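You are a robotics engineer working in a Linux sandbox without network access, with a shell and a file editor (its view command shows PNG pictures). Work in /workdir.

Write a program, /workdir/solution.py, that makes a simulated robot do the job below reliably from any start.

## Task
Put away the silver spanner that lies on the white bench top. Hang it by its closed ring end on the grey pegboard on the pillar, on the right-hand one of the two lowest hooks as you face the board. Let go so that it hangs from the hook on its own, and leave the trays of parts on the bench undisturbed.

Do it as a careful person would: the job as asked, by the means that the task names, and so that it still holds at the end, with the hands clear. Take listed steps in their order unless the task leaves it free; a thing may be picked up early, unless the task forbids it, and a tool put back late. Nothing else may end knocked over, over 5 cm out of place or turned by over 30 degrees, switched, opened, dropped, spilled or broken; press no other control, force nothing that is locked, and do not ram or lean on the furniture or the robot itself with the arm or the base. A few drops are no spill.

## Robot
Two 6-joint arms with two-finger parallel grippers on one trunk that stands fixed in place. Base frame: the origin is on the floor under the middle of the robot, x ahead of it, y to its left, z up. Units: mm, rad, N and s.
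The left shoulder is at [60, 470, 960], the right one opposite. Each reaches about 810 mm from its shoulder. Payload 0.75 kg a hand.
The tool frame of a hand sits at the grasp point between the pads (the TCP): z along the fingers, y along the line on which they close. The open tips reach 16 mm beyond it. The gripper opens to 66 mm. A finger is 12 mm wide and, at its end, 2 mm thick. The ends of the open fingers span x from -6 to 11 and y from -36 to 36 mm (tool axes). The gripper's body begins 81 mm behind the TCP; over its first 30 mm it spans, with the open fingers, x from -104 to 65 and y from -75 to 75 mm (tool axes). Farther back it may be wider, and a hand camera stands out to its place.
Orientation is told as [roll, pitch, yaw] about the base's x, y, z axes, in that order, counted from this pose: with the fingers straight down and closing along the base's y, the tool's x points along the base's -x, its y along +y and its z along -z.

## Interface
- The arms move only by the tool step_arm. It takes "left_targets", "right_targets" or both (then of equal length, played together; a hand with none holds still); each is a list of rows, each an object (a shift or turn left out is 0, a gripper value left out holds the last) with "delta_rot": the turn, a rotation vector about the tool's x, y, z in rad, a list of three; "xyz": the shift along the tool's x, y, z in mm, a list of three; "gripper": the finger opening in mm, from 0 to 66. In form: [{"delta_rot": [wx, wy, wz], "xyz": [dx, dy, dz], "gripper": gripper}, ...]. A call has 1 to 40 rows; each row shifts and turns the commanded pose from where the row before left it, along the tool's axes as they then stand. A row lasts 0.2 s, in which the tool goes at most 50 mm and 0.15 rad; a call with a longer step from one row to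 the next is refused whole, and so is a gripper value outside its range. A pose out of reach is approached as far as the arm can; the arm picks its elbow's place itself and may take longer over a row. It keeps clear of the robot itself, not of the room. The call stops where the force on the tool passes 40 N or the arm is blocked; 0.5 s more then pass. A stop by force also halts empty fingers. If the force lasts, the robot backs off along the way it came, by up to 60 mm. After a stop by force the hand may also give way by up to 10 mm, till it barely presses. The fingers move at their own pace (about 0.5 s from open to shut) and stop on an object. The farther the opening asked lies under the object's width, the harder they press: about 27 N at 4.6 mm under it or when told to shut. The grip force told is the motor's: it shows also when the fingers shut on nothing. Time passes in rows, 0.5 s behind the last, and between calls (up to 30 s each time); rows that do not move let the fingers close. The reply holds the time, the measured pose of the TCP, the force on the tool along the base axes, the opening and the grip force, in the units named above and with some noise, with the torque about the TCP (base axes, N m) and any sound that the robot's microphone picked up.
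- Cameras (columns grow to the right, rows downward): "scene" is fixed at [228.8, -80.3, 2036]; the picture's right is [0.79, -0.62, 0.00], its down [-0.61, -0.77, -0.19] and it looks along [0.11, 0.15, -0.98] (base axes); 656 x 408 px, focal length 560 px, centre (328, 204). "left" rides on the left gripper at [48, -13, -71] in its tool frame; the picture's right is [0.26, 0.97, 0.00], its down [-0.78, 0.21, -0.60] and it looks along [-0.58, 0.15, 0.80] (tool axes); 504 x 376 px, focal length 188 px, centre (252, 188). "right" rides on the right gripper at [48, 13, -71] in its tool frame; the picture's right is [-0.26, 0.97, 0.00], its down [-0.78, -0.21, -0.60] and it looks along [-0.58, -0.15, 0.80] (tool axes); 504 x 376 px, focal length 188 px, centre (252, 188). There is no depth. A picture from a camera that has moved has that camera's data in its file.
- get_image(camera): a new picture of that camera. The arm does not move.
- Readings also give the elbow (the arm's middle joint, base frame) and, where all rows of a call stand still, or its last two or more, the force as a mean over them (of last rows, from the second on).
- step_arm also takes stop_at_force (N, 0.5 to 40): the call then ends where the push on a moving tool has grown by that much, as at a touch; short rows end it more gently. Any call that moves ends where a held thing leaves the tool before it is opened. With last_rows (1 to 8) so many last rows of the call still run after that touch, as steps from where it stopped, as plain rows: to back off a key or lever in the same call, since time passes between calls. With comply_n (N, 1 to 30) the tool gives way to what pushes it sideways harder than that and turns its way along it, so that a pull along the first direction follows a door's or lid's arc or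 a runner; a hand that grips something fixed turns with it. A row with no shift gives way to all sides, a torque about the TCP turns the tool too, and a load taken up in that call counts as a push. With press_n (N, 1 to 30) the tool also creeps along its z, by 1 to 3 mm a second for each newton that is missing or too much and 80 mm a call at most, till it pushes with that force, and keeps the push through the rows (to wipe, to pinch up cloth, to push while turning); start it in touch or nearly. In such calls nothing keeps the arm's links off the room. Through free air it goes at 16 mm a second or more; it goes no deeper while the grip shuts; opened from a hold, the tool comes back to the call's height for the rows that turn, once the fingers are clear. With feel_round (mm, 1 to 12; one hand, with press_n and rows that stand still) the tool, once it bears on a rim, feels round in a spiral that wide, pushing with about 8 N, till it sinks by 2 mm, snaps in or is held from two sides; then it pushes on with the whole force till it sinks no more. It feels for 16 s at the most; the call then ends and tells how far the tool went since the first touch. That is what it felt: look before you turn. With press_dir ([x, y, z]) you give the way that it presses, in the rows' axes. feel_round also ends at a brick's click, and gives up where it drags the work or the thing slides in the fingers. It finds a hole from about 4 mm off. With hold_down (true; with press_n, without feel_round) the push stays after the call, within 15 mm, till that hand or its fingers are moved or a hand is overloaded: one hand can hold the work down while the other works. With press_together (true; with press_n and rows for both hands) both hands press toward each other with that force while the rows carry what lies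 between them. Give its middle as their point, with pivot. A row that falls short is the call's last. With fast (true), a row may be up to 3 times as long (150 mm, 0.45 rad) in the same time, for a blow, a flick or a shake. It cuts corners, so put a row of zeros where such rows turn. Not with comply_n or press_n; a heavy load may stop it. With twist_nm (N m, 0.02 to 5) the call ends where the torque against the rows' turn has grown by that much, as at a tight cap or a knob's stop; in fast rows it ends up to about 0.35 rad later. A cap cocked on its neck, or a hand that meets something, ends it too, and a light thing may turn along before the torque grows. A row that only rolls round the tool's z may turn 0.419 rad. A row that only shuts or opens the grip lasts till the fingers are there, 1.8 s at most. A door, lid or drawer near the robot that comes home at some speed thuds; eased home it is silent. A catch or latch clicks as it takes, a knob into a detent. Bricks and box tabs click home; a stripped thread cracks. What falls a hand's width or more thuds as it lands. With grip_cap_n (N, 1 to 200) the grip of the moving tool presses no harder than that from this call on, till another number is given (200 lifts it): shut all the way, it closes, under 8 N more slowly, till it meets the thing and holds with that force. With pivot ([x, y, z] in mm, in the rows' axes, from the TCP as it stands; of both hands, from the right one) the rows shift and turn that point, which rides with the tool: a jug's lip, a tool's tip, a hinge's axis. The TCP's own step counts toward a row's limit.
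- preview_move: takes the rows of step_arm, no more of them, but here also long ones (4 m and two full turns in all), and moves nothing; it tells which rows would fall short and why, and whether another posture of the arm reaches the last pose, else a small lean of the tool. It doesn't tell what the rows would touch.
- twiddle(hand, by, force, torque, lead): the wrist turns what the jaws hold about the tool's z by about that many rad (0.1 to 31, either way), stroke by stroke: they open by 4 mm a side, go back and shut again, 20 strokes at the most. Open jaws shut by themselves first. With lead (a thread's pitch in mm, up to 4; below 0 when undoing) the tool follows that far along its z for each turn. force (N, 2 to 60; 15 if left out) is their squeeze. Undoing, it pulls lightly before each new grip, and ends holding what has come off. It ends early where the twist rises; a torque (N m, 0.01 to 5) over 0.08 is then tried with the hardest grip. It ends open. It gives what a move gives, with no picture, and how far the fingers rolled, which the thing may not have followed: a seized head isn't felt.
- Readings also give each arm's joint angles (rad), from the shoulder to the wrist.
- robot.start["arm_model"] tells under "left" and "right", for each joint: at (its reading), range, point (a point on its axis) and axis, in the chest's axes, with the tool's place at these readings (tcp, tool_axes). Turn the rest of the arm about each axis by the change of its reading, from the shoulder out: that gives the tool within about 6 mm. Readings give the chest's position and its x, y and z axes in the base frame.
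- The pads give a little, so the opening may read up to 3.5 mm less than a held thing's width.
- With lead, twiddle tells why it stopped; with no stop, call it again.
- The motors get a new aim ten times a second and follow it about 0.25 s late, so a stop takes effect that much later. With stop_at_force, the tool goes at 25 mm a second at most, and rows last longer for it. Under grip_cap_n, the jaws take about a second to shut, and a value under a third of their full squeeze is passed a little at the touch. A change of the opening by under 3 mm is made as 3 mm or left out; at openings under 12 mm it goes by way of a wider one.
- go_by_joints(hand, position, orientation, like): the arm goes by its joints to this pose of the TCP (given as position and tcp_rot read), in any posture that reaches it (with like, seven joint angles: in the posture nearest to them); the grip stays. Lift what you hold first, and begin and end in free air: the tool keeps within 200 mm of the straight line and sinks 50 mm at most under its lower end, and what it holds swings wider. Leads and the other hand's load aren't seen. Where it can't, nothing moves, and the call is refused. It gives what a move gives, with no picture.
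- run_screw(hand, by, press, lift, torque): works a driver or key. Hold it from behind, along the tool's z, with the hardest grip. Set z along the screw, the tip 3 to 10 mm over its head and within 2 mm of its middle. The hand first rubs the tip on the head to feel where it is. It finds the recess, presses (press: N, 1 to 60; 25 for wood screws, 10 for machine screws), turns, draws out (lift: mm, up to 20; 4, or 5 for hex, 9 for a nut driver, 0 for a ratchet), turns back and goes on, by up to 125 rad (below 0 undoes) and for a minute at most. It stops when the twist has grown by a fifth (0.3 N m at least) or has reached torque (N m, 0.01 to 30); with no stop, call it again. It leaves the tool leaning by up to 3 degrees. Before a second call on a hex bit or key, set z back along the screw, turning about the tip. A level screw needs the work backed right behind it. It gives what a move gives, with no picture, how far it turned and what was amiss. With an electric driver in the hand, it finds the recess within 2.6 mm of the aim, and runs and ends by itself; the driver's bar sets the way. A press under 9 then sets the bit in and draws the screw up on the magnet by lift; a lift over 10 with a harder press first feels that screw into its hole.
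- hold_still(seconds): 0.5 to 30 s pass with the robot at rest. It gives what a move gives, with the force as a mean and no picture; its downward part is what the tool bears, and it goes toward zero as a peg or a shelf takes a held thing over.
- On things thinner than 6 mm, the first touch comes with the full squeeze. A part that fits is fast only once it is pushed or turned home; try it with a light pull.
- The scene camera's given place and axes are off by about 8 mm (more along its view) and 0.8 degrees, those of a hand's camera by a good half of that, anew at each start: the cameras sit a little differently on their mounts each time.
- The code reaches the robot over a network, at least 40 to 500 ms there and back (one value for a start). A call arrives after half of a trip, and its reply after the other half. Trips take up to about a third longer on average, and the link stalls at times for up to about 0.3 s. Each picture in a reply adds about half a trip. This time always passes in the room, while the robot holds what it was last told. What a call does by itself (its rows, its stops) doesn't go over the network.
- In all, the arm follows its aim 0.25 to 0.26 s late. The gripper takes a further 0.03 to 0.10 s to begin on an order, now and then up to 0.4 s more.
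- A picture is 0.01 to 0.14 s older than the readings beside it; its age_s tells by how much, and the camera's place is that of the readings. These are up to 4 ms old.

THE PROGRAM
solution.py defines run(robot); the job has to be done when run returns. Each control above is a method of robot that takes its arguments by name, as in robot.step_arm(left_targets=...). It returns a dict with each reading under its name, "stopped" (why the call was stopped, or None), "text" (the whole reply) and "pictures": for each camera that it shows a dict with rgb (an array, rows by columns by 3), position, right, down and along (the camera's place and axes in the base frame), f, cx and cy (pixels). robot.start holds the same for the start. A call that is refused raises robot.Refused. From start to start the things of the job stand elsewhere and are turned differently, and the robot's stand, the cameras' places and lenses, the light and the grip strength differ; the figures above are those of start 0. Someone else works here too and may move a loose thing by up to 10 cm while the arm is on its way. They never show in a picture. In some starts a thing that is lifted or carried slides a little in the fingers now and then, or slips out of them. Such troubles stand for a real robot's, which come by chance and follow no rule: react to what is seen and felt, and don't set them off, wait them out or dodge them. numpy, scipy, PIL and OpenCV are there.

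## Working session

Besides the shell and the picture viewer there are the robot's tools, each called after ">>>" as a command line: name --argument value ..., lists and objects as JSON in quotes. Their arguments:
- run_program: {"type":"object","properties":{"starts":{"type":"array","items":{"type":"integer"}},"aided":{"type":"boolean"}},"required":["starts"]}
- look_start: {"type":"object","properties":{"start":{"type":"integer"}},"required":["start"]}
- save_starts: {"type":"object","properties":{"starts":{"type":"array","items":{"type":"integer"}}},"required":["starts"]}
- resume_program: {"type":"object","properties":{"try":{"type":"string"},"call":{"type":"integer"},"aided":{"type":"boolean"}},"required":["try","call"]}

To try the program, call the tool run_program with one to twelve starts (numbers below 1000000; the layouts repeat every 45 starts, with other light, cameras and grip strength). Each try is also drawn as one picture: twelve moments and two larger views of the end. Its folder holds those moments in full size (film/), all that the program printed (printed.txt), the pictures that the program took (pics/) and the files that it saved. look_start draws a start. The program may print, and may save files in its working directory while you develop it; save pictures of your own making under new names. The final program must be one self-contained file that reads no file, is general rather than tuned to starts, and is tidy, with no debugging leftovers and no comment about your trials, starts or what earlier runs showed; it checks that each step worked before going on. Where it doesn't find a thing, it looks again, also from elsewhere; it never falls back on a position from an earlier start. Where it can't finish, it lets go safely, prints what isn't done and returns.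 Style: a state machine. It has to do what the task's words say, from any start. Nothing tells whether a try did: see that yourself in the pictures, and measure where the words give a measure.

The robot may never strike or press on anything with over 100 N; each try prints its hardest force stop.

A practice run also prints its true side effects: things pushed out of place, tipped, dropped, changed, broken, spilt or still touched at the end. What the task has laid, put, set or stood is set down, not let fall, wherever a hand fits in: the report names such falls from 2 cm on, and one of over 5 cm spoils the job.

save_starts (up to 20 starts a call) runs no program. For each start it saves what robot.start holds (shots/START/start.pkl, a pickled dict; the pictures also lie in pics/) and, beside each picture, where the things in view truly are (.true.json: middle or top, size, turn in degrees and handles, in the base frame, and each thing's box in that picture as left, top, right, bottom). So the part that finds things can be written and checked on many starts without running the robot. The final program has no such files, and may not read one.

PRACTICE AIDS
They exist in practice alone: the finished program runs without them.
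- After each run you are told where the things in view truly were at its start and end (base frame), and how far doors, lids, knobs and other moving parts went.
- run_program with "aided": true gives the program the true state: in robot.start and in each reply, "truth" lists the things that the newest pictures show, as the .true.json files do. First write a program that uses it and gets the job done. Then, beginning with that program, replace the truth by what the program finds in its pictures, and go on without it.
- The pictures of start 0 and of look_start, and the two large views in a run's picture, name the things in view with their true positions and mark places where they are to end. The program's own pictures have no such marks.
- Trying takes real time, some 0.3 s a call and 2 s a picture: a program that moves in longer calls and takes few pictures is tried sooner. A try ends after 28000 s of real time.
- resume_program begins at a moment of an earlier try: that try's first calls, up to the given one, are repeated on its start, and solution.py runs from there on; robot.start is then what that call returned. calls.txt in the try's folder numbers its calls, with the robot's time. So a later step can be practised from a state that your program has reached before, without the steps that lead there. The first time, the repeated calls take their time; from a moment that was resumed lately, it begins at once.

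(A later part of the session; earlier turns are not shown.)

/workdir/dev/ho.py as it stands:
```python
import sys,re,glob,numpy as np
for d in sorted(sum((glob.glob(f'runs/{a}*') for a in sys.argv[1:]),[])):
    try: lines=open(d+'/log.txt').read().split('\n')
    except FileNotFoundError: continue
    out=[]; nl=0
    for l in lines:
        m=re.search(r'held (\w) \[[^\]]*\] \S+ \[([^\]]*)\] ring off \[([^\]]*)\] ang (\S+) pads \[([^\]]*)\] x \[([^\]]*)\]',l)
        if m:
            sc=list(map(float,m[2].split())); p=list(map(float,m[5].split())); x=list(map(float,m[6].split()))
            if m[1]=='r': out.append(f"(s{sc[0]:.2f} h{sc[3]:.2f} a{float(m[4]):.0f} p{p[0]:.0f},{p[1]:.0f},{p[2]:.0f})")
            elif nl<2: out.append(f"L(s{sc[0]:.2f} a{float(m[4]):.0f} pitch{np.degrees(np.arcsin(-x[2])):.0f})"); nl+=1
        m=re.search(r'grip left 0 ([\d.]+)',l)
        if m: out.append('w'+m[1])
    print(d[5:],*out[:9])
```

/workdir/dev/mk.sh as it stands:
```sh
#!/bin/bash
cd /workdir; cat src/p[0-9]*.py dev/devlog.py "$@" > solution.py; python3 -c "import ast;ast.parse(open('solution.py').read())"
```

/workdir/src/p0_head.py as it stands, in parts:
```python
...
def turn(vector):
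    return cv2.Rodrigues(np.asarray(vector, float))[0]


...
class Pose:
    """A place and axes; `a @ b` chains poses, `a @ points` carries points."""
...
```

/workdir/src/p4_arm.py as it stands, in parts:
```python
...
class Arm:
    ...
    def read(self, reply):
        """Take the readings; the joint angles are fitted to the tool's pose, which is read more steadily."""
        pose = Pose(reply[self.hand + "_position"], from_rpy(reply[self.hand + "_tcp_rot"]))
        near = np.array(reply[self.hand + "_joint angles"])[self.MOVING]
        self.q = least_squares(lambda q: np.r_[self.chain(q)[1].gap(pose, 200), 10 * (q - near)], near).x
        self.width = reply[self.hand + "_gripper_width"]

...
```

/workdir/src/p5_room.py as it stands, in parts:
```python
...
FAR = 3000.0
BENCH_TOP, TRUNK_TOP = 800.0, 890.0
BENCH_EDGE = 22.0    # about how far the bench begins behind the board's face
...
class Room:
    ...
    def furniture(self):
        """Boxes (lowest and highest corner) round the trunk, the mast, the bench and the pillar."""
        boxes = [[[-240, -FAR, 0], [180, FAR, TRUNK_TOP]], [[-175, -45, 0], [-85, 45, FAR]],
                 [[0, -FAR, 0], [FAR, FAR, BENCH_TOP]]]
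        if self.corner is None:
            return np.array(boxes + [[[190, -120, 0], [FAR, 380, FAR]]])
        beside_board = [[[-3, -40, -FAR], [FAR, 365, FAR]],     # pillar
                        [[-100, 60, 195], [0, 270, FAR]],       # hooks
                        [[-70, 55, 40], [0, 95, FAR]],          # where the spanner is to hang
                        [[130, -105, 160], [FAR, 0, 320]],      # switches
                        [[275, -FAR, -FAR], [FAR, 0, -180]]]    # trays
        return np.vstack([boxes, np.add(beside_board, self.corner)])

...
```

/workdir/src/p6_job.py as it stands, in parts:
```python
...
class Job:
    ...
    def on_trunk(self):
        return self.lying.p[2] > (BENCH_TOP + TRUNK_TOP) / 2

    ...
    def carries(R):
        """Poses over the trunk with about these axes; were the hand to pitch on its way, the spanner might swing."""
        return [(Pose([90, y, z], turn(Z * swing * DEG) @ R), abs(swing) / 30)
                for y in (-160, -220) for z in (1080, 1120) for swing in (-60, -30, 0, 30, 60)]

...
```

View /workdir/runs/048_start57/film.png

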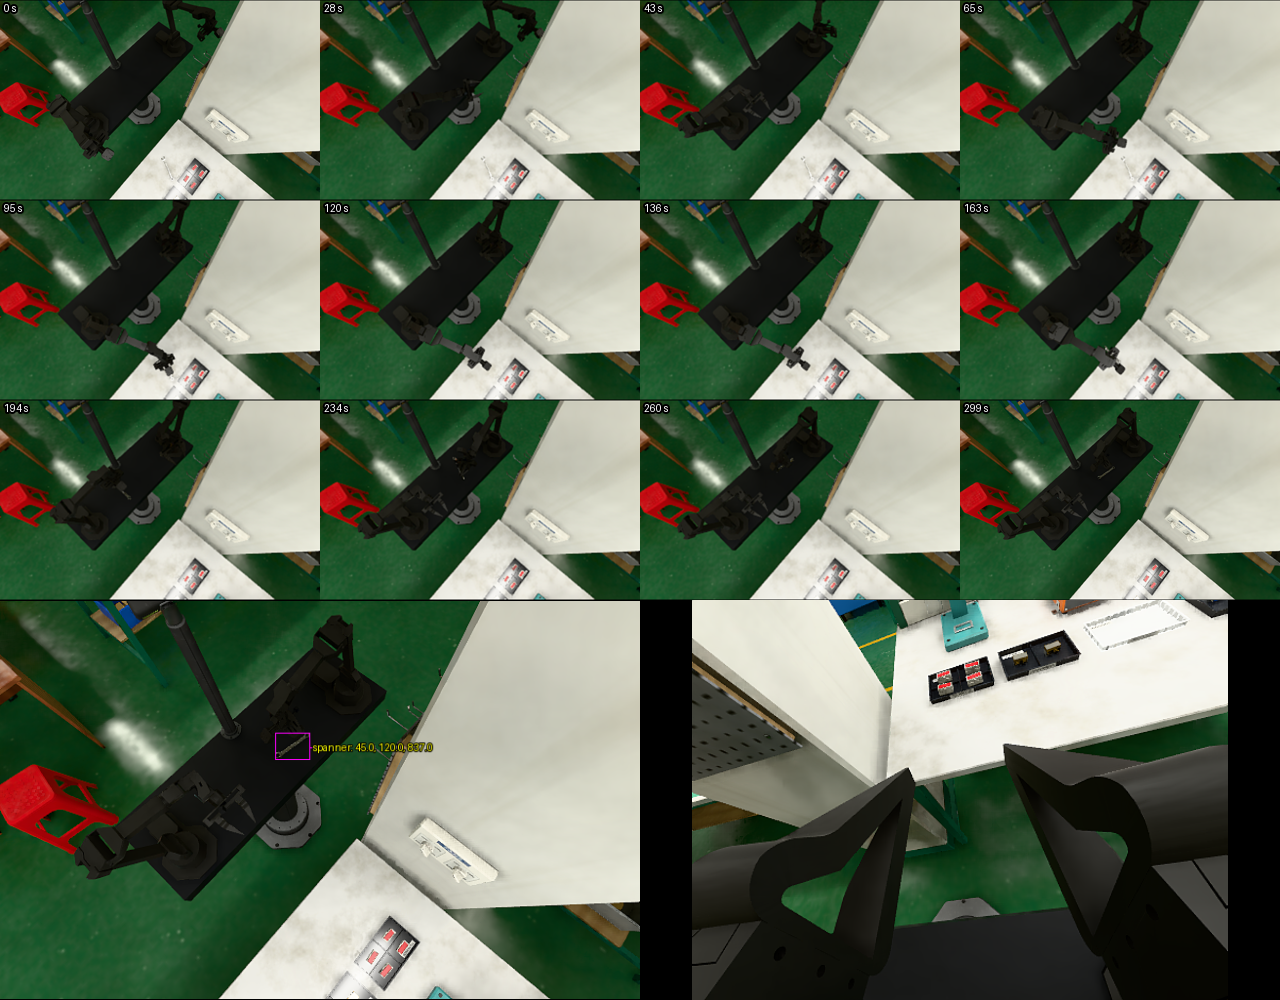

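```bash
cd /workdir && for s in 46 52 63; do echo "--- $s"; awk '/FAULT/{f=1} f' runs/048_start$s/log.txt | grep -vE "mv [lr]|settle" | head -42 | cut -c1-190; done
```

```text
--- 46
[174] PRINT FAULT A
[176]    grip right 40 40.1
[177]    grip right 0 0.0
[177] PRINT Trouble in hand_over: forced drop.
[177] == recover
[178]    grip right 0 0.0
[180]    grip right 48 47.8
[180] == find_spanner
[182]    grip right 66 65.8
[187] look 22 right find_spanner [129.0, -167.0, 835.0] -178.0 0
[187]    find_lying [ 636.7 -368.   804.9] -162 [0.16 0.91 0.08 0.11] | [ 600.3 -331.3  801.5] 50 [0.13 0.49 0.21 0.09] |
[192] look 23 right find_spanner [129.0, -167.0, 835.0] -178.0 0
[192]    find_lying [ 785.7 -531.2  806.3] -91 [0.24 0.73 0.31 0.34] | [ 792.9 -285.1  802.6] -90 [0.21 0.59 0.22 0.43] | [ 880.3 -411.9  802.7] -9 [0.16 0.55 0.15 0.08] |
[197] look 24 right find_spanner [129.0, -167.0, 835.0] -178.0 0
[197]    find_lying [ 912.5 -548.6  820.6] 98 [0.24 0.8  0.2  0.5 ] | [ 928.2 -553.3  809. ] 98 [0.24 0.81 0.2  0.49] | [ 751.7 -735.1  806. ] -73 [0.2  0.62 0.27 0.24] |
[202] look 25 right find_spanner [129.0, -167.0, 835.0] -178.0 0
[202]    find_lying [ 790.6 -320.1  802. ] 90 [0.23 0.62 0.26 0.45] | [ 789.9 -319.9  802.7] 90 [0.23 0.62 0.26 0.45] | [ 964.5 -413.9  811.7] 139 [0.17 0.47 0.16 0.38] |
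[210] look 26 right find_spanner [129.0, -167.0, 835.0] -178.0 0
[210]    find_lying [ 126.7 -160.   888.8] -178 [ 0.34  0.9  -0.03  0.72] | [ 107.8 -160.6  896.2] -179 [ 0.32  0.93  0.63 -0.05] | [ 291.3 -117.2  892.4] -2 [0.14 0.41 0.24 0.17] |
[218] look 27 right find_spanner [129.0, -167.0, 835.0] -178.0 0
[218]    find_lying [ 138.8 -159.3  875.3] -178 [0.37 0.9  0.06 0.63] | [ 117.2 -159.4  888.8] -179 [0.34 0.91 0.57 0.03] |
[218] == pick_up
[218]    plan_touch 0.46 [ 1.34 -0.06  2.03 -0.01  1.16  1.27]
[222]    grip right 52 51.8
[224] look 28 right pick_up [129.0, -167.0, 835.0] -178.0 0
[224]    follow_lying [ 130.1 -157.1  859. ] -178 [0.5  0.93 0.01 0.46]
[227] look 29 right pick_up [129.0, -167.0, 835.0] -178.0 0
[227]    follow_lying [ 119.7 -158.3  847.6] -179 [0.74 0.97 0.55 0.18]
[241] look 30 right pick_up [129.0, -167.0, 835.0] -178.0 0
[241]    follow_lying [ 115.  -158.9  844.9] -178 [0.59 0.76 0.46 0.04]
[242]    grip right 0 13.2
[265] PRINT Trouble in pick_up: the right arm was stopped in row 20 (right hand): the held thing left the tool; the commanded pose is now the measured one.
[265] == recover
[266]    grip right 0 0.0
[268]    grip right 48 47.8
[268] == find_spanner
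[269]    grip right 66 65.8
[272] look 31 right find_spanner [514.0, -69.0, 4.0] 19.0 179
[272]    find_lying [ 242.  -127.8  856. ] 1 [0.17 0.49 0.18 0.21] | [219.  -96.  846.9] -164 [0.14 0.64 0.08 0.18] |
[278] look 32 right find_spanner [514.0, -69.0, 4.0] 19.0 179
[278]    find_lying [ 785.5 -530.1  806.1] -91 [0.25 0.71 0.32 0.37] | [ 792.4 -284.4  802.2] -90 [0.22 0.64 0.24 0.44] | [ 852.8 -417.1  805.1] -3 [0.2  0.75 0.06 0.11] |
[282] look 33 right find_spanner [514.0, -69.0, 4.0] 19.0 179
--- 52
[163] PRINT FAULT A
[165]    grip right 40 39.8
[166]    grip right 0 0.0
[166] PRINT Trouble in hand_over: forced drop.
[166] == recover
[167]    grip right 0 0.0
[169]    grip right 48 48.2
[169] == find_spanner
[170]    grip right 66 65.9
[175] look 19 right find_spanner [142.0, -153.0, 835.0] 179.0 0
[175]    find_lying [ 630.2 -207.   796.8] 16 [0.15 0.77 0.19 0.06] | [ 462.7 -156.6  795.4] 90 [0.14 0.59 0.02 0.25] |
[180] look 20 right find_spanner [142.0, -153.0, 835.0] 179.0 0
[180]    find_lying [579.4 -19.3 795.8] -13 [0.29 0.46 0.2  0.33] | [ 748.  -274.8  805.5] -88 [0.21 0.58 0.25 0.35] | [574.8 -52.1 803.4] 10 [0.19 0.48 0.19 0.31] |
[186] look 21 right find_spanner [142.0, -153.0, 835.0] 179.0 0
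[186]    find_lying [600.3 -34.1 796.5] 2 [0.25 0.71 0.16 0.21] | [568.1 -35.9 797.2] 2 [0.19 0.7  0.11 0.19] |
[192] look 22 right find_spanner [142.0, -153.0, 835.0] 179.0 0
[192]    find_lying [ 877.4 -515.4  807.6] -80 [0.26 0.8  0.23 0.28] | [ 876.2 -515.2  808.8] -80 [0.25 0.8  0.22 0.28] | [ 819.3 -329.5  804.4] 33 [0.22 0.47 0.23 0.19] |
[198] look 23 right find_spanner [142.0, -153.0, 835.0] 179.0 0
[198]    find_lying [ 882.4 -274.8  803.2] -78 [0.27 0.57 0.33 0.37] | [ 752.2 -293.4  804. ] 92 [0.22 0.66 0.25 0.35] | [ 985.6 -300.3  770.4] 36 [0.19 0.13 0.25 0.45] |
[206] look 24 right find_spanner [142.0, -153.0, 835.0] 179.0 0
[206]    find_lying [ 129.8 -166.1  887.9] -178 [ 0.35  0.94 -0.03  0.74] | [ 109.6 -166.5  896.1] -179 [ 0.32  0.93  0.6  -0.05] | [ 262.  -145.3  892.5] 15 [0.2  0.24 0.61 0.18] |
[213] look 25 right find_spanner [142.0, -153.0, 835.0] 179.0 0
[213]    find_lying [ 134.6 -158.4  878.6] -178 [0.41 0.9  0.08 0.74] | [ 112.5 -158.2  889.7] 180 [ 0.32  0.89  0.59 -0.  ] |
[213] == pick_up
[213]    plan_touch 0.2 [ 1.3  -0.07  2.01  0.06  1.18  1.34]
[217]    grip right 52 51.9
[219] look 26 right pick_up [142.0, -153.0, 835.0] 179.0 0
[219]    follow_lying [ 129.5 -157.4  857.7] -178 [ 0.55  0.91 -0.    0.79]
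[222] look 27 right pick_up [142.0, -153.0, 835.0] 179.0 0
[222]    follow_lying [ 130.1 -156.5  850.9] -178 [0.53 0.82 0.03 0.8 ]
[238] look 28 right pick_up [142.0, -153.0, 835.0] 179.0 0
[238]    follow_lying [ 130.7 -156.   846.9] -178 [0.46 0.54 0.17 0.83]
[240]    grip right 0 13.2
[247] == hand_over
[249]    grip left 48 48.0
[262] look 29 left hand_over [154.0, 11.0, 1170.0] 160.0 90
[262]    held r [ 147.4    4.6 1171.7] 161 [0.57 0.67 0.66 0.37] ring off [8.  8.9 0.2] ang 2.39 pads [ 8.4  2.4 12.5] x [ 1.    0.03 -0.02]
[266] look 30 left hand_over [154.0, 11.0, 1169.0] 160.0 90
[266]    held r [ 148.2    3.7 1170.2] 160 [0.6  0.71 0.65 0.43] ring off [ 0.2 -2.5  0.5] ang 2.9 pads [ 9.2  2.8 12. ] x [1.   0.02 0.  ]
[268] look 31 left hand_over [154.0, 11.0, 1168.0] 160.0 90
[268]    held r [ 148.6    3.7 1169.9] 160 [0.67 0.59 0.75 0.24] ring off [0.5 0.3 0.1] ang 1.47 pads [ 9.5  2.9 12.1] x [ 1.    0.02 -0.  ]
[270]    grip left 0 10.1
--- 63
[220] PRINT FAULT B
[221]    grip right 40 39.9
[222]    grip right 0 0.0
[222] PRINT Trouble in hand_over: forced drop.
[222] == recover
[224]    grip right 0 0.0
[225]    grip right 48 47.8
[228] == find_spanner
[229]    grip right 66 65.9
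[235] look 20 right find_spanner [74.0, 24.0, 837.0] -15.0 179
[235]    find_lying [ 452.1 -256.4  799.8] -96 [0.15 0.53 0.13 0.27] | [ 455.  -228.8  801. ] 84 [0.14 0.48 0.25 0.13] |
[249] look 21 right find_spanner [74.0, 24.0, 837.0] -15.0 179
[249]    find_lying [ 852.  -163.2  801.4] 101 [0.24 0.7  0.23 0.39] | [ 720.1 -198.7  796.6] 92 [0.22 0.63 0.25 0.37] | [429.5 -70.8 803.3] 92 [0.17 0.86 0.03 0.07] |
[254] look 22 right find_spanner [74.0, 24.0, 837.0] -15.0 179
[254]    find_lying [ 849.4 -420.5  808. ] -79 [0.28 0.79 0.28 0.29] | [ 847.7 -184.6  802.8] 100 [0.23 0.73 0.18 0.29] | [ 743.2 -579.7  804.7] -61 [0.21 0.68 0.24 0.26] |
[261] look 23 right find_spanner [74.0, 24.0, 837.0] -15.0 179
[261]    find_lying [ 838.  -421.9  797.8] -90 [0.19 0.28 0.36 0.32] | [ 783.3 -333.   811.5] -180 [0.15 0.72 0.09 0.09] |
[267] look 24 right find_spanner [74.0, 24.0, 837.0] -15.0 179
[267]    find_lying [ 716.4 -198.1  801.3] 93 [0.22 0.68 0.29 0.28] | [ 715.5 -197.9  802.2] 93 [0.22 0.68 0.29 0.28] | [ 904.6 -242.9  808.3] -37 [0.17 0.71 0.1  0.28] |
[274] look 25 right find_spanner [74.0, 24.0, 837.0] -15.0 179
[274]    find_lying [ 56.5  -7.8 894.7] -13 [0.34 0.91 0.03 0.55] | [ 70.4  -3.8 880.5] -14 [0.34 0.92 0.56 0.01] | [ 358.  -118.6  888.1] 92 [0.25 0.93 0.24 0.34] |
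[282] look 26 right find_spanner [74.0, 24.0, 837.0] -15.0 179
[282]    find_lying [ 82.5  10.7 905.6] -11 [0.44 0.77 0.41 0.32] | [ 54.6  18.5 881.7] -12 [0.33 0.89 0.02 0.54] |
[282] == pick_up
[282]    plan_touch 0.2 [ 1.53  0.39  1.3  -0.09  1.45 -1.41]
[286]    grip right 52 51.9
[294] look 27 right pick_up [74.0, 24.0, 837.0] -15.0 179
[294]    follow_lying [ 89.7   8.4 901.3] -12 [ 0.29  0.67 -0.01  0.02]
[294] PRINT Trouble in pick_up: the spanner is no longer where it lay.
[294] == recover
[294] == find_spanner
[296]    grip right 66 65.9
[305] look 28 right find_spanner [74.0, 24.0, 837.0] -15.0 179
[305]    find_lying [ 88.7  10.1 910.6] -11 [0.44 0.77 0.41 0.31] | [ 57.2  17.5 895.6] -12 [0.3  0.86 0.02 0.44] |
[305] == pick_up
[305]    plan_touch 0.2 [ 1.52  0.39  1.29 -0.09  1.46 -1.42]
[309]    grip right 52 51.9
[317] look 29 right pick_up [74.0, 24.0, 837.0] -15.0 179
[317]    follow_lying [103.1   6.1 895.2] -12 [0.5  0.7  0.35 0.2 ]
[321] look 30 right pick_up [74.0, 24.0, 837.0] -15.0 179
[321]    follow_lying [107.1   8.9 881.7] -12 [0.42 0.64 0.25 0.19]
[341] PRINT Trouble in pick_up: the right hand finds no ground.
```

```bash
cd /workdir && python3 - <<'EOF'
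def rep(a,b):
    global s
    assert s.count(a)==1,(a,s.count(a)); s=s.replace(a,b)
s=open('src/p5_room.py').read()
rep("BENCH_TOP, TRUNK_TOP = 800.0, 890.0","BENCH_TOP, TRUNK_TOP, TRUNK_FRONT = 800.0, 832.0, 180.0")
rep("[180, FAR, TRUNK_TOP]]","[TRUNK_FRONT, FAR, TRUNK_TOP + 15]]")
open('src/p5_room.py','w').write(s)
s=open('src/p6_job.py').read()
rep("return self.lying.p[2] > (BENCH_TOP + TRUNK_TOP) / 2","return self.lying.p[0] < TRUNK_FRONT + 40")
rep("Pose([90, y, z], turn(Z * swing","Pose([70, y, z], turn(Z * swing")
open('src/p6_job.py','w').write(s)
s=open('dev/x33.py').read()
s="FAULTS={(579,-403):'A',(535,-173):'B',(612,-288):'A',(671,-333):'E',(584,-78):'B'}\n"+s.split('\n',1)[1]
open('dev/x33.py','w').write(s)
EOF
dev/mk.sh dev/x33.py
```

```text
(no output)
```

>>> run_program --starts '[46,47,52,57,63,6,53,66,55,58,59,60]' --aided true

```text
start 46: the program ran to its end; ended at 454 s after 223 calls; force stops 0; side effects: spanner was dropped, not set down; picture: runs/049_start46/film.png
truly, at the start (base frame, mm): spanner middle [579.0, -403.0, 804.0], turned -152.0 degrees; bottom right pegboard hook top [429.0, 91.0, 1227.0], turned -90.0 degrees
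truly, at the end (base frame, mm): spanner middle [431.0, 92.0, 1145.0], turned 171.0 degrees; bottom right pegboard hook top [429.0, 91.0, 1227.0], turned -90.0 degrees; machine fan switch middle [682.0, -60.0, 1255.0], turned to -0.0 degrees (shut 0.0, open 90.0)
truly, parts that move: machine fan switch turns from 0 (shut) to 90 (open) degrees: -0 at the start, -0 to -0 on the way, -0 at the end; aisle fan switch turns from 0 (shut) to 90 (open) degrees: 0 at the start, 0 to 0 on the way, 0 at the end
FAULT A
Trouble in hand_over: forced drop.
Trouble in pick_up: the right hand shut to 0 mm, not on the shaft.
Trouble in hand_over: the right arm was stopped in row 18 (right hand): the held thing left the tool; the commanded pose is now the measured one.
The spanner hangs on the hook.
find_boar find_hook find_span slide_to_ find_span slide_to_ find_span pick_up hand_over recover find_span pick_up recover find_span pick_up hand_over recover find_span pick_up hand_over go_to_hoo thread lower_on_ let_go check_han t=454

start 47: the program ran to its end; ended at 559 s after 194 calls; force stops 0; side effects: spanner on the floor; spanner was dropped, not set down; picture: runs/049_start47/film.png
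truly, at the start (base frame, mm): spanner middle [535.0, -173.0, 804.0], turned 85.0 degrees; bottom right pegboard hook top [379.0, 191.0, 1227.0], turned -90.0 degrees
truly, at the end (base frame, mm): spanner middle [287.0, 46.0, 31.0], turned -160.0 degrees; bottom right pegboard hook top [379.0, 191.0, 1227.0], turned -90.0 degrees
truly, parts that move: machine fan switch turns from 0 (shut) to 90 (open) degrees: -0 at the start, -0 to -0 on the way, -0 at the end; air press left button slides from 0 (shut) to 4 (open) mm: -0 at the start, -0 to -0 on the way, -0 at the end; air press ram slides from 0 (shut) to 78 (open) mm: -0 at the start, -0 to -0 on the way, -0 at the end; air press power switch turns from 0 (shut) to 90 (open) degrees: 0 at the start, 0 to 0 on the way, 0 at the end; air press right button slides from 0 (shut) to 4 (open) mm: -0 at the start, -0 to -0 on the way, -0 at the end
FAULT B
Trouble in hand_over: forced drop.
Trouble in find_spanner: the spanner is not to be seen.
Trouble in find_spanner: the spanner is not to be seen.
Trouble in find_spanner: the spanner is not to be seen.
Trouble in find_spanner: the spanner is not to be seen.
Trouble in find_spanner: the spanner is not to be seen.
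Trouble in find_spanner: the spanner is not to be seen.
Trouble in find_spanner: the spanner is not to be seen.
Not done: the spanner is not seen to hang on the hook.
find_boar find_hook find_span slide_to_ find_span slide_to_ find_span pick_up hand_over recover find_span recover find_span recover find_span recover find_span recover find_span recover find_span recover find_span recover give_up t=559

start 52: the program ran to its end; ended at 336 s after 164 calls; force stops 0; side effects: none; picture: runs/049_start52/film.png
truly, at the start (base frame, mm): spanner middle [612.0, -288.0, 804.0], turned 152.0 degrees; bottom right pegboard hook top [429.0, 91.0, 1227.0], turned -90.0 degrees
truly, at the end (base frame, mm): spanner middle [432.0, 91.0, 1145.0], turned 175.0 degrees; bottom right pegboard hook top [429.0, 91.0, 1227.0], turned -90.0 degrees
truly, parts that move: machine fan switch turns from 0 (shut) to 90 (open) degrees: -0 at the start, -0 to -0 on the way, -0 at the end
FAULT A
Trouble in hand_over: forced drop.
The spanner hangs on the hook.
find_boar find_hook find_span slide_to_ find_span slide_to_ find_span pick_up hand_over recover find_span pick_up hand_over go_to_hoo thread lower_on_ let_go check_han t=336

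start 57: the program ran to its end; ended at 291 s after 122 calls; force stops 0; side effects: spanner is still touched; picture: runs/049_start57/film.png
truly, at the start (base frame, mm): spanner middle [671.0, -333.0, 804.0], turned 155.0 degrees; bottom right pegboard hook top [429.0, 141.0, 1227.0], turned -90.0 degrees
truly, at the end (base frame, mm): spanner middle [47.0, 126.0, 837.0], turned -101.0 degrees; bottom right pegboard hook top [429.0, 141.0, 1227.0], turned -90.0 degrees
truly, parts that move: machine fan switch turns from 0 (shut) to 90 (open) degrees: -0 at the start, -0 to -0 on the way, -0 at the end; aisle fan switch turns from 0 (shut) to 90 (open) degrees: 0 at the start, 0 to 0 on the way, 0 at the end
Trouble in go_to_hook: forced.
Trouble in go_to_hook: forced.
Trouble in go_to_hook: forced.
Trouble in go_to_hook: forced.
Trouble in go_to_hook: forced.
Trouble in go_to_hook: forced.
Trouble in go_to_hook: forced.
Not done: the spanner is not seen to hang on the hook.
find_boar find_hook find_span slide_to_ find_span slide_to_ find_span pick_up hand_over go_to_hoo recover go_to_hoo recover go_to_hoo recover go_to_hoo recover go_to_hoo recover go_to_hoo recover go_to_hoo recover give_up t=291

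start 63: the program ran to its end; ended at 740 s after 282 calls; force stops 0; side effects: spanner is still touched; picture: runs/049_start63/film.png
truly, at the start (base frame, mm): spanner middle [584.0, -78.0, 804.0], turned 142.0 degrees; bottom right pegboard hook top [379.0, 191.0, 1227.0], turned -90.0 degrees
truly, at the end (base frame, mm): spanner middle [89.0, 24.0, 845.0], turned 0.0 degrees; bottom right pegboard hook top [379.0, 191.0, 1227.0], turned -90.0 degrees
truly, parts that move: machine fan switch turns from 0 (shut) to 90 (open) degrees: -0 at the start, -0 to -0 on the way, -0 at the end; air press left button slides from 0 (shut) to 4 (open) mm: -0 at the start, -0 to -0 on the way, -0 at the end; air press ram slides from 0 (shut) to 78 (open) mm: -0 at the start, -0 to -0 on the way, -0 at the end; air press power switch turns from 0 (shut) to 90 (open) degrees: 0 at the start, 0 to 0 on the way, 0 at the end; air press right button slides from 0 (shut) to 4 (open) mm: -0 at the start, -0 to -0 on the way, -0 at the end
Trouble in pick_up: the right arm was stopped in row 6 (right hand): the held thing left the tool; the commanded pose is now the measured one.
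FAULT B
Trouble in hand_over: forced drop.
Trouble in find_spanner: the spanner is not to be seen.
Trouble in find_spanner: the spanner is not to be seen.
Trouble in find_spanner: the spanner is not to be seen.
Trouble in find_spanner: the spanner is not to be seen.
Trouble in find_spanner: the spanner is not to be seen.
Trouble in find_spanner: the spanner is not to be seen.
Trouble in find_spanner: the spanner is not to be seen.
Not done: the spanner is not seen to hang on the hook.
find_boar find_hook find_span slide_to_ pull_clos find_span slide_to_ find_span slide_to_ find_span pick_up recover find_span slide_to_ find_span pick_up hand_over recover find_span recover find_span recover find_span recover find_span recover find_span recover find_span recover find_span recover give_up t=740

start 6: the program ran to its end; ended at 299 s after 134 calls; force stops 0; side effects: none; picture: runs/049_start6/film.png
truly, at the start (base frame, mm): spanner middle [627.0, -312.0, 804.0], turned 152.0 degrees; bottom right pegboard hook top [429.0, 41.0, 1227.0], turned -90.0 degrees
truly, at the end (base frame, mm): spanner middle [436.0, 42.0, 1144.0], turned 153.0 degrees; bottom right pegboard hook top [429.0, 41.0, 1227.0], turned -90.0 degrees; machine fan switch middle [682.0, -110.0, 1255.0], turned to -0.0 degrees (shut 0.0, open 90.0)
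truly, parts that move: machine fan switch turns from 0 (shut) to 90 (open) degrees: -0 at the start, -0 to -0 on the way, -0 at the end; aisle fan switch turns from 0 (shut) to 90 (open) degrees: 0 at the start, 0 to 0 on the way, 0 at the end
The spanner hangs on the hook.
find_boar find_hook find_span slide_to_ find_span slide_to_ find_span pick_up hand_over go_to_hoo thread lower_on_ let_go check_han t=299

start 53: the program ran to its end; ended at 270 s after 139 calls; force stops 0; side effects: none; picture: runs/049_start53/film.png
truly, at the start (base frame, mm): spanner middle [614.0, -308.0, 804.0], turned 116.0 degrees; bottom right pegboard hook top [429.0, 41.0, 1227.0], turned -90.0 degrees
truly, at the end (base frame, mm): spanner middle [432.0, 41.0, 1145.0], turned -175.0 degrees; bottom right pegboard hook top [429.0, 41.0, 1227.0], turned -90.0 degrees; machine fan switch middle [682.0, -110.0, 1255.0], turned to -0.0 degrees (shut 0.0, open 90.0)
truly, parts that move: machine fan switch turns from 0 (shut) to 90 (open) degrees: -0 at the start, -0 to -0 on the way, -0 at the end
Trouble in slide_to_edge: the spanner is no longer where it lay.
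The spanner hangs on the hook.
find_boar find_hook find_span slide_to_ recover find_span slide_to_ find_span slide_to_ find_span pick_up hand_over go_to_hoo thread lower_on_ let_go check_han t=270

start 66: the program ran to its end; ended at 270 s after 128 calls; force stops 0; side effects: none; picture: runs/049_start66/film.png
truly, at the start (base frame, mm): spanner middle [533.0, -288.0, 804.0], turned 99.0 degrees; bottom right pegboard hook top [429.0, 141.0, 1227.0], turned -90.0 degrees
truly, at the end (base frame, mm): spanner middle [432.0, 142.0, 1145.0], turned 169.0 degrees; bottom right pegboard hook top [429.0, 141.0, 1227.0], turned -90.0 degrees
truly, parts that move: machine fan switch turns from 0 (shut) to 90 (open) degrees: -0 at the start, -0 to -0 on the way, -0 at the end
The spanner hangs on the hook.
find_boar find_hook find_span slide_to_ find_span slide_to_ find_span pick_up hand_over go_to_hoo thread lower_on_ let_go check_han t=270

start 55: the program ran to its end; ended at 313 s after 148 calls; force stops 0; side effects: none; picture: runs/049_start55/film.png
truly, at the start (base frame, mm): spanner middle [624.0, -246.0, 804.0], turned -73.0 degrees; bottom right pegboard hook top [379.0, 91.0, 1227.0], turned -90.0 degrees
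truly, at the end (base frame, mm): spanner middle [381.0, 92.0, 1145.0], turned 167.0 degrees; bottom right pegboard hook top [379.0, 91.0, 1227.0], turned -90.0 degrees; machine fan switch middle [632.0, -60.0, 1255.0], turned to -0.0 degrees (shut 0.0, open 90.0)
truly, parts that move: machine fan switch turns from 0 (shut) to 90 (open) degrees: -0 at the start, -0 to -0 on the way, -0 at the end
The spanner hangs on the hook.
find_boar find_hook find_span slide_to_ pull_clos find_span slide_to_ find_span slide_to_ find_span pick_up hand_over go_to_hoo thread lower_on_ let_go check_han t=313

start 58: the program ran to its end; ended at 341 s after 165 calls; force stops 0; side effects: none; picture: runs/049_start58/film.png
truly, at the start (base frame, mm): spanner middle [689.0, -262.0, 804.0], turned 89.0 degrees; bottom right pegboard hook top [479.0, 91.0, 1227.0], turned -90.0 degrees
truly, at the end (base frame, mm): spanner middle [486.0, 92.0, 1144.0], turned 172.0 degrees; bottom right pegboard hook top [479.0, 91.0, 1227.0], turned -90.0 degrees; machine fan switch middle [732.0, -60.0, 1255.0], turned to -0.0 degrees (shut 0.0, open 90.0)
truly, parts that move: machine fan switch turns from 0 (shut) to 90 (open) degrees: -0 at the start, -0 to -0 on the way, -0 at the end; aisle fan switch turns from 0 (shut) to 90 (open) degrees: 0 at the start, 0 to 0 on the way, 0 at the end
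Trouble in slide_to_edge: the spanner is no longer where it lay.
The spanner hangs on the hook.
find_boar find_hook find_span slide_to_ pull_clos find_span slide_to_ find_span slide_to_ recover find_span slide_to_ find_span pick_up hand_over go_to_hoo thread lower_on_ let_go check_han t=341

start 59: the program ran to its end; ended at 375 s after 150 calls; force stops 0; side effects: none; picture: runs/049_start59/film.png
truly, at the start (base frame, mm): spanner middle [645.0, -151.0, 804.0], turned -48.0 degrees; bottom right pegboard hook top [429.0, 91.0, 1227.0], turned -90.0 degrees
truly, at the end (base frame, mm): spanner middle [433.0, 91.0, 1144.0], turned 177.0 degrees; bottom right pegboard hook top [429.0, 91.0, 1227.0], turned -90.0 degrees; machine fan switch middle [682.0, -60.0, 1255.0], turned to -0.0 degrees (shut 0.0, open 90.0)
truly, parts that move: machine fan switch turns from 0 (shut) to 90 (open) degrees: -0 at the start, -0 to -0 on the way, -0 at the end
The spanner hangs on the hook.
find_boar find_hook find_span slide_to_ pull_clos find_span slide_to_ find_span slide_to_ find_span pick_up hand_over go_to_hoo thread lower_on_ let_go check_han t=375

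start 60: the program ran to its end; ended at 273 s after 131 calls; force stops 0; side effects: none; picture: runs/049_start60/film.png
truly, at the start (base frame, mm): spanner middle [597.0, -174.0, 804.0], turned 74.0 degrees; bottom right pegboard hook top [379.0, 141.0, 1227.0], turned -90.0 degrees
truly, at the end (base frame, mm): spanner middle [381.0, 142.0, 1145.0], turned 158.0 degrees; bottom right pegboard hook top [379.0, 141.0, 1227.0], turned -90.0 degrees; machine fan switch middle [632.0, -10.0, 1255.0], turned to -0.0 degrees (shut 0.0, open 90.0)
truly, parts that move: machine fan switch turns from 0 (shut) to 90 (open) degrees: -0 at the start, -0 to -0 on the way, -0 at the end
The spanner hangs on the hook.
find_boar find_hook find_span slide_to_ find_span slide_to_ find_span pick_up hand_over go_to_hoo thread lower_on_ let_go check_han t=273
```

```bash
cd /workdir && awk '/FAULT/{f=1} f' runs/049_start63/log.txt | grep -vE "mv [lr]|settle" | sed -n 8,28p | cut -c1-190; python3 dev/brief.py 049 | cut -c1-330; python3 dev/ho.py 048 049
```

```text
[286] == find_spanner
[287]    grip right 66 66.0
[294] look 28 right find_spanner [89.0, 24.0, 845.0] 0.0 90
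[294]    find_lying [ 452.6 -259.9  800. ] -96 [0.15 0.53 0.13 0.26] | [ 452.3 -259.1  803.5] -96 [0.15 0.53 0.13 0.26] |
[307] look 29 right find_spanner [89.0, 24.0, 845.0] 0.0 90
[307]    find_lying [ 844.3 -166.5  803.6] 101 [0.24 0.69 0.23 0.41] | [ 850.6 -430.   809.3] 99 [0.2  0.73 0.21 0.29] | [ 711.1 -196.8  803.1] 92 [0.2  0.65 0.21 0.34] |
[312] look 30 right find_spanner [89.0, 24.0, 845.0] 0.0 90
[312]    find_lying [ 852.6 -181.7  795.7] 99 [0.26 0.68 0.18 0.4 ] | [ 845.1 -426.2  809.2] 99 [0.25 0.83 0.19 0.46] | [ 737.8 -571.6  806.4] -62 [0.21 0.69 0.24 0.28] |
[317] look 31 right find_spanner [89.0, 24.0, 845.0] 0.0 90
[317]    find_lying [ 712.4 -196.8  803.1] 93 [0.22 0.67 0.27 0.29] | [447.5 156.  803.1] 90 [ 0.2   0.95 -0.02  0.04] | [ 906.  -253.1  810.9] -32 [0.18 0.56 0.21 0.27] |
[325] look 32 right find_spanner [89.0, 24.0, 845.0] 0.0 90
[325]    find_lying [ 80.5  19.4 842.1] 1 [0.33 0.6  0.44 0.18] | [277.1 -89.2 836.1] 7 [0.2  0.47 0.21 0.11] | [334.2  36.9 837.8] 13 [0.2  0.71 0.27 0.21] |
[332] look 33 right find_spanner [89.0, 24.0, 845.0] 0.0 90
[332]    find_lying [161.3 -29.3 838.6] 93 [0.17 0.46 0.11 0.35] | [181.  102.8 840.2] 20 [0.16 0.84 0.08 0.14] |
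[341] look 34 right find_spanner [89.0, 24.0, 845.0] 0.0 90
[341]    find_lying [ 833.5 -377.9  805.7] 31 [0.22 0.45 0.16 0.16] | [ 704.1 -204.2  804.4] 93 [0.22 0.7  0.24 0.34] | [ 734.3 -787.5  798.3] -85 [0.18 0.55 0.22 0.28] |
[349] look 35 right find_spanner [89.0, 24.0, 845.0] 0.0 90
[349]    find_lying [ 78.3  20.7 838.3] 0 [0.33 0.61 0.39 0.28] | [ 263.8 -215.2  824.3] 11 [0.19 0.4  0.13 0.26] | [ 315.7 -142.5  837. ] 14 [0.16 0.61 0.23 0.14] |
[357] look 36 right find_spanner [89.0, 24.0, 845.0] 0.0 90
[357]    find_lying [180.2 101.  832.3] 19 [0.15 0.82 0.09 0.11] | [161.3 -30.1 840.3] 92 [0.15 0.48 0.14 0.18] |
[357] PRINT Trouble in find_spanner: the spanner is not to be seen.
049_start46 in72(579,-152°) r13.2 in47(554,180°) r12.7 in19(525,-179°) r16.1 [FAULT A] r0.0 [!hand_over: forced drop.] r0.0 r0.0 [!pick_up: the right hand shut to 0 mm, not on the shaft.] r13.2 [!hand_over: the right arm was stopped in row 18 (right hand): the held] r0.0 r12.7 l9.6 h0:41,10 a3.8 a0.8 0.6 1.3 0.7 1.8 0.8 2.3 2.2 
049_start47 in84(535,85°) r12.7 in44(502,-180°) r12.7 in22(478,-180°) r15.6 [FAULT B] r0.0 [!hand_over: forced drop.] r0.0 [!find_spanner: the spanner is not to be seen.] [!find_spanner: the spanner is not to be seen.] [!find_spanner: the spanner is not to be seen.] [!find_spanner: the spanner is not to be seen.] [!find_spanner:
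049_start52 in96(612,152°) r12.7 in61(567,178°) r12.6 in20(527,177°) r14.1 [FAULT A] r0.0 [!hand_over: forced drop.] r0.0 r13.2 l10.2 h0:40,15 a3.1 a1.5 1.4 1.5 1.9 3.0 h8:41,12 1.5 2.5 2.6 3.4 h11:41,14 3.5 [The spanner hangs on the hook.]
049_start53 in109(614,116°) [!slide_to_edge: the spanner is no longer where it lay.] in107(613,116°) r13.1 in51(557,-179°) r13.1 in21(527,-179°) r15.4 l10.3 h0:40,17 a0.6 0.9 1.9 h6:40,15 1.2 0.9 3.0 2.0 2.4 2.7 1.3 [The spanner hangs on the hook.]
049_start55 in162(624,-73°) PULL in80(527,-70°) r13.0 in43(499,-179°) r13.3 in17(474,179°) r14.0 l9.4 h0:43,12 a2.7 a0.7 1.2 2.1 1.4 1.5 2.1 2.1 3.2 4.3 5.6 [The spanner hangs on the hook.]
049_start57 in162(671,155°) r12.8 in51(559,-175°) r12.8 in20(525,-179°) r14.8 l9.8 [!go_to_hook: forced.] l9.8 [!go_to_hook: forced.] l9.8 [!go_to_hook: forced.] l9.8 [!go_to_hook: forced.] l9.8 [!go_to_hook: forced.] l9.8 [!go_to_hook: forced.] l9.8 [!go_to_hook: forced.] l9.8 [Not done: the spanner is not seen to hang on the h
049_start58 in137(689,89°) PULL in54(604,93°) r13.1 in49(605,170°) [!slide_to_edge: the spanner is no longer where it lay.] in49(605,178°) r12.7 in20(574,-177°) r16.1 l9.9 h0:41,16 h3:40,14 a2.3 a2.5 a4.4 a1.0 1.0 0.2 1.3 1.0 3.1 0.9 4.0 3.6 4.9 [The spanner hangs on the hook.]
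049_start59 in144(645,-48°) PULL in78(574,-45°) r12.9 in41(549,-170°) r12.9 in19(523,180°) r14.8 l11.8 h0:41,16 h2:42,13 a0.9 2.0 1.6 h6:42,11 1.4 1.0 1.3 2.0 2.8 3.0 2.6 [The spanner hangs on the hook.]
049_start6 in120(627,152°) r13.1 in52(558,-179°) r12.9 in22(526,-179°) r16.8 l11.7 h0:41,18 a2.8 a1.3 0.7 1.2 2.5 2.1 2.5 3.1 3.6 3.6 4.0 [The spanner hangs on the hook.]
049_start60 in147(597,74°) r12.3 in26(483,176°) r12.7 in19(475,-178°) r14.6 l10.1 h0:41,16 a0.3 0.5 0.7 0.5 1.1 0.3 h9:41,13 3.6 2.7 1.4 4.6 [The spanner hangs on the hook.]
049_start63 in115(584,142°) PULL in84(541,144°) r13.1 in49(505,-176°) r12.7 in22(476,-180°) r15.9 [!pick_up: the right arm was stopped in row 6 (right hand): the held th] r0.0 in59(514,179°) r12.7 in20(475,180°) r14.8 [FAULT B] r0.0 [!hand_over: forced drop.] r0.0 [!find_spanner: the spanner is not to be seen.] [!find_spanner: t
049_start66 in32(533,99°) r13.3 in51(559,180°) r12.9 in22(526,179°) r15.2 l9.9 h0:40,15 a2.9 a1.4 3.1 0.6 0.5 1.8 1.3 2.6 1.4 1.8 4.0 [The spanner hangs on the hook.]
048_start111 (s0.59 h0.70 a2 p45,-1,1) (s0.54 h0.47 a2 p44,-1,-1) (s0.58 h0.23 a2 p43,2,-1) (s0.61 h0.31 a0 p43,2,-1) (s0.60 h0.26 a1 p43,2,-1) w10.1 L(s0.61 a3 pitch19) L(s0.71 a2 pitch20) w0.0
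048_start46
048_start47
048_start48 (s0.61 h0.63 a4 p45,-6,4) (s0.61 h0.51 a2 p45,-6,4) (s0.66 h0.13 a3 p45,-4,4) w9.9 L(s0.66 a4 pitch18) w0.0 w0.0
048_start51
048_start52 (s0.57 h0.37 a2 p8,2,12) (s0.60 h0.43 a3 p9,3,12) (s0.67 h0.24 a1 p10,3,12) w10.1 L(s0.69 a2 pitch20) L(s0.69 a3 pitch23)
048_start57 (s0.61 h0.62 a6 p45,-9,4) (s0.59 h0.53 a1 p43,-10,5) (s0.61 h0.51 a1 p43,-9,5) w10.0 L(s0.63 a1 pitch21) w9.8 L(s0.63 a1 pitch22) w9.8 w9.8
048_start63 (s0.69 h0.69 a2 p12,7,13) (s0.71 h0.75 a2 p13,6,13) (s0.64 h0.63 a1 p13,5,13) w10.3 L(s0.61 a2 pitch20) L(s0.76 a1 pitch21)
048_start65 (s0.60 h0.56 a9 p48,-11,3) (s0.59 h0.58 a1 p47,-11,3) (s0.59 h0.25 a3 p47,-9,3) (s0.58 h0.22 a1 p47,-9,3) w10.1 L(s0.56 a4 pitch20) L(s0.75 a1 pitch20) w10.1
048_start90 (s0.57 h0.59 a6 p44,-5,2) (s0.56 h0.52 a2 p44,-6,3) (s0.57 h0.50 a3 p43,-6,2) (s0.58 h0.23 a3 p44,-3,2) (s0.63 h0.17 a0 p44,-3,2) w10.0 L(s0.57 a1 pitch22) L(s0.67 a2 pitch23) w10.0
048_start98 (s0.51 h0.42 a3 p45,-4,2) (s0.55 h0.42 a3 p44,-5,2) (s0.60 h0.14 a2 p45,-2,2) w9.9 L(s0.52 a5 pitch17) w0.0 w0.0
048_start99
049_start46 (s0.57 h0.52 a3 p13,-11,17) (s0.65 h0.64 a1 p13,-10,15) (s0.65 h0.45 a2 p13,-9,15) w9.6 L(s0.59 a2 pitch23) L(s0.76 a6 pitch17)
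049_start47
049_start52 (s0.58 h0.40 a2 p8,3,12) (s0.57 h0.42 a1 p8,3,12) (s0.65 h0.19 a2 p9,4,12) w10.2 L(s0.65 a1 pitch21) L(s0.74 a1 pitch20)
049_start53 (s0.58 h0.51 a5 p42,-4,2) (s0.55 h0.49 a4 p43,-4,4) (s0.60 h0.12 a4 p44,-0,4) (s0.62 h0.17 a1 p43,-0,4) (s0.62 h0.15 a0 p43,-0,4) w10.3 L(s0.58 a3 pitch20) L(s0.69 a3 pitch24)
049_start55 (s0.59 h0.62 a9 p37,6,-2) (s0.53 h0.54 a2 p41,7,-1) (s0.57 h0.18 a4 p39,8,-1) w9.4 L(s0.57 a2 pitch18) L(s0.74 a1 pitch19)
049_start57 (s0.63 h0.68 a6 p46,-9,4) (s0.59 h0.56 a2 p45,-10,5) (s0.67 h0.17 a3 p46,-7,4) w9.8 L(s0.63 a1 pitch20) w9.8 L(s0.64 a1 pitch21) w9.8 w9.8
049_start58 (s0.55 h0.57 a3 p52,-3,0) (s0.58 h0.49 a1 p51,-3,-0) (s0.56 h0.18 a3 p50,0,-0) w9.9 L(s0.56 a3 pitch20) L(s0.63 a3 pitch23)
049_start59 (s0.48 h0.33 a13 p44,-3,4) (s0.51 h0.49 a6 p43,-4,4) (s0.55 h0.27 a6 p44,-0,4) (s0.53 h0.29 a1 p43,-0,4) (s0.57 h0.25 a1 p43,-0,4) w11.8 L(s0.59 a2 pitch22) L(s0.75 a4 pitch19)
049_start6 (s0.55 h0.58 a8 p43,-3,2) (s0.57 h0.58 a2 p44,-4,3) (s0.52 h0.20 a5 p42,-1,3) (s0.53 h0.29 a1 p41,-1,3) (s0.60 h0.20 a1 p42,-1,3) w11.7 L(s0.57 a2 pitch24) L(s0.71 a3 pitch21)
049_start60 (s0.58 h0.71 a2 p49,-1,2) (s0.64 h0.65 a2 p49,-1,0) (s0.67 h0.14 a3 p47,0,0) (s0.68 h0.30 a1 p47,2,0) (s0.65 h0.32 a0 p47,1,0) w10.1 L(s0.68 a1 pitch20) L(s0.71 a1 pitch22)
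049_start63
049_start66 (s0.54 h0.64 a2 p50,-5,2) (s0.55 h0.52 a3 p49,-5,-0) (s0.63 h0.25 a2 p49,-3,-0) w9.9 L(s0.62 a1 pitch22) L(s0.68 a2 pitch20)
```

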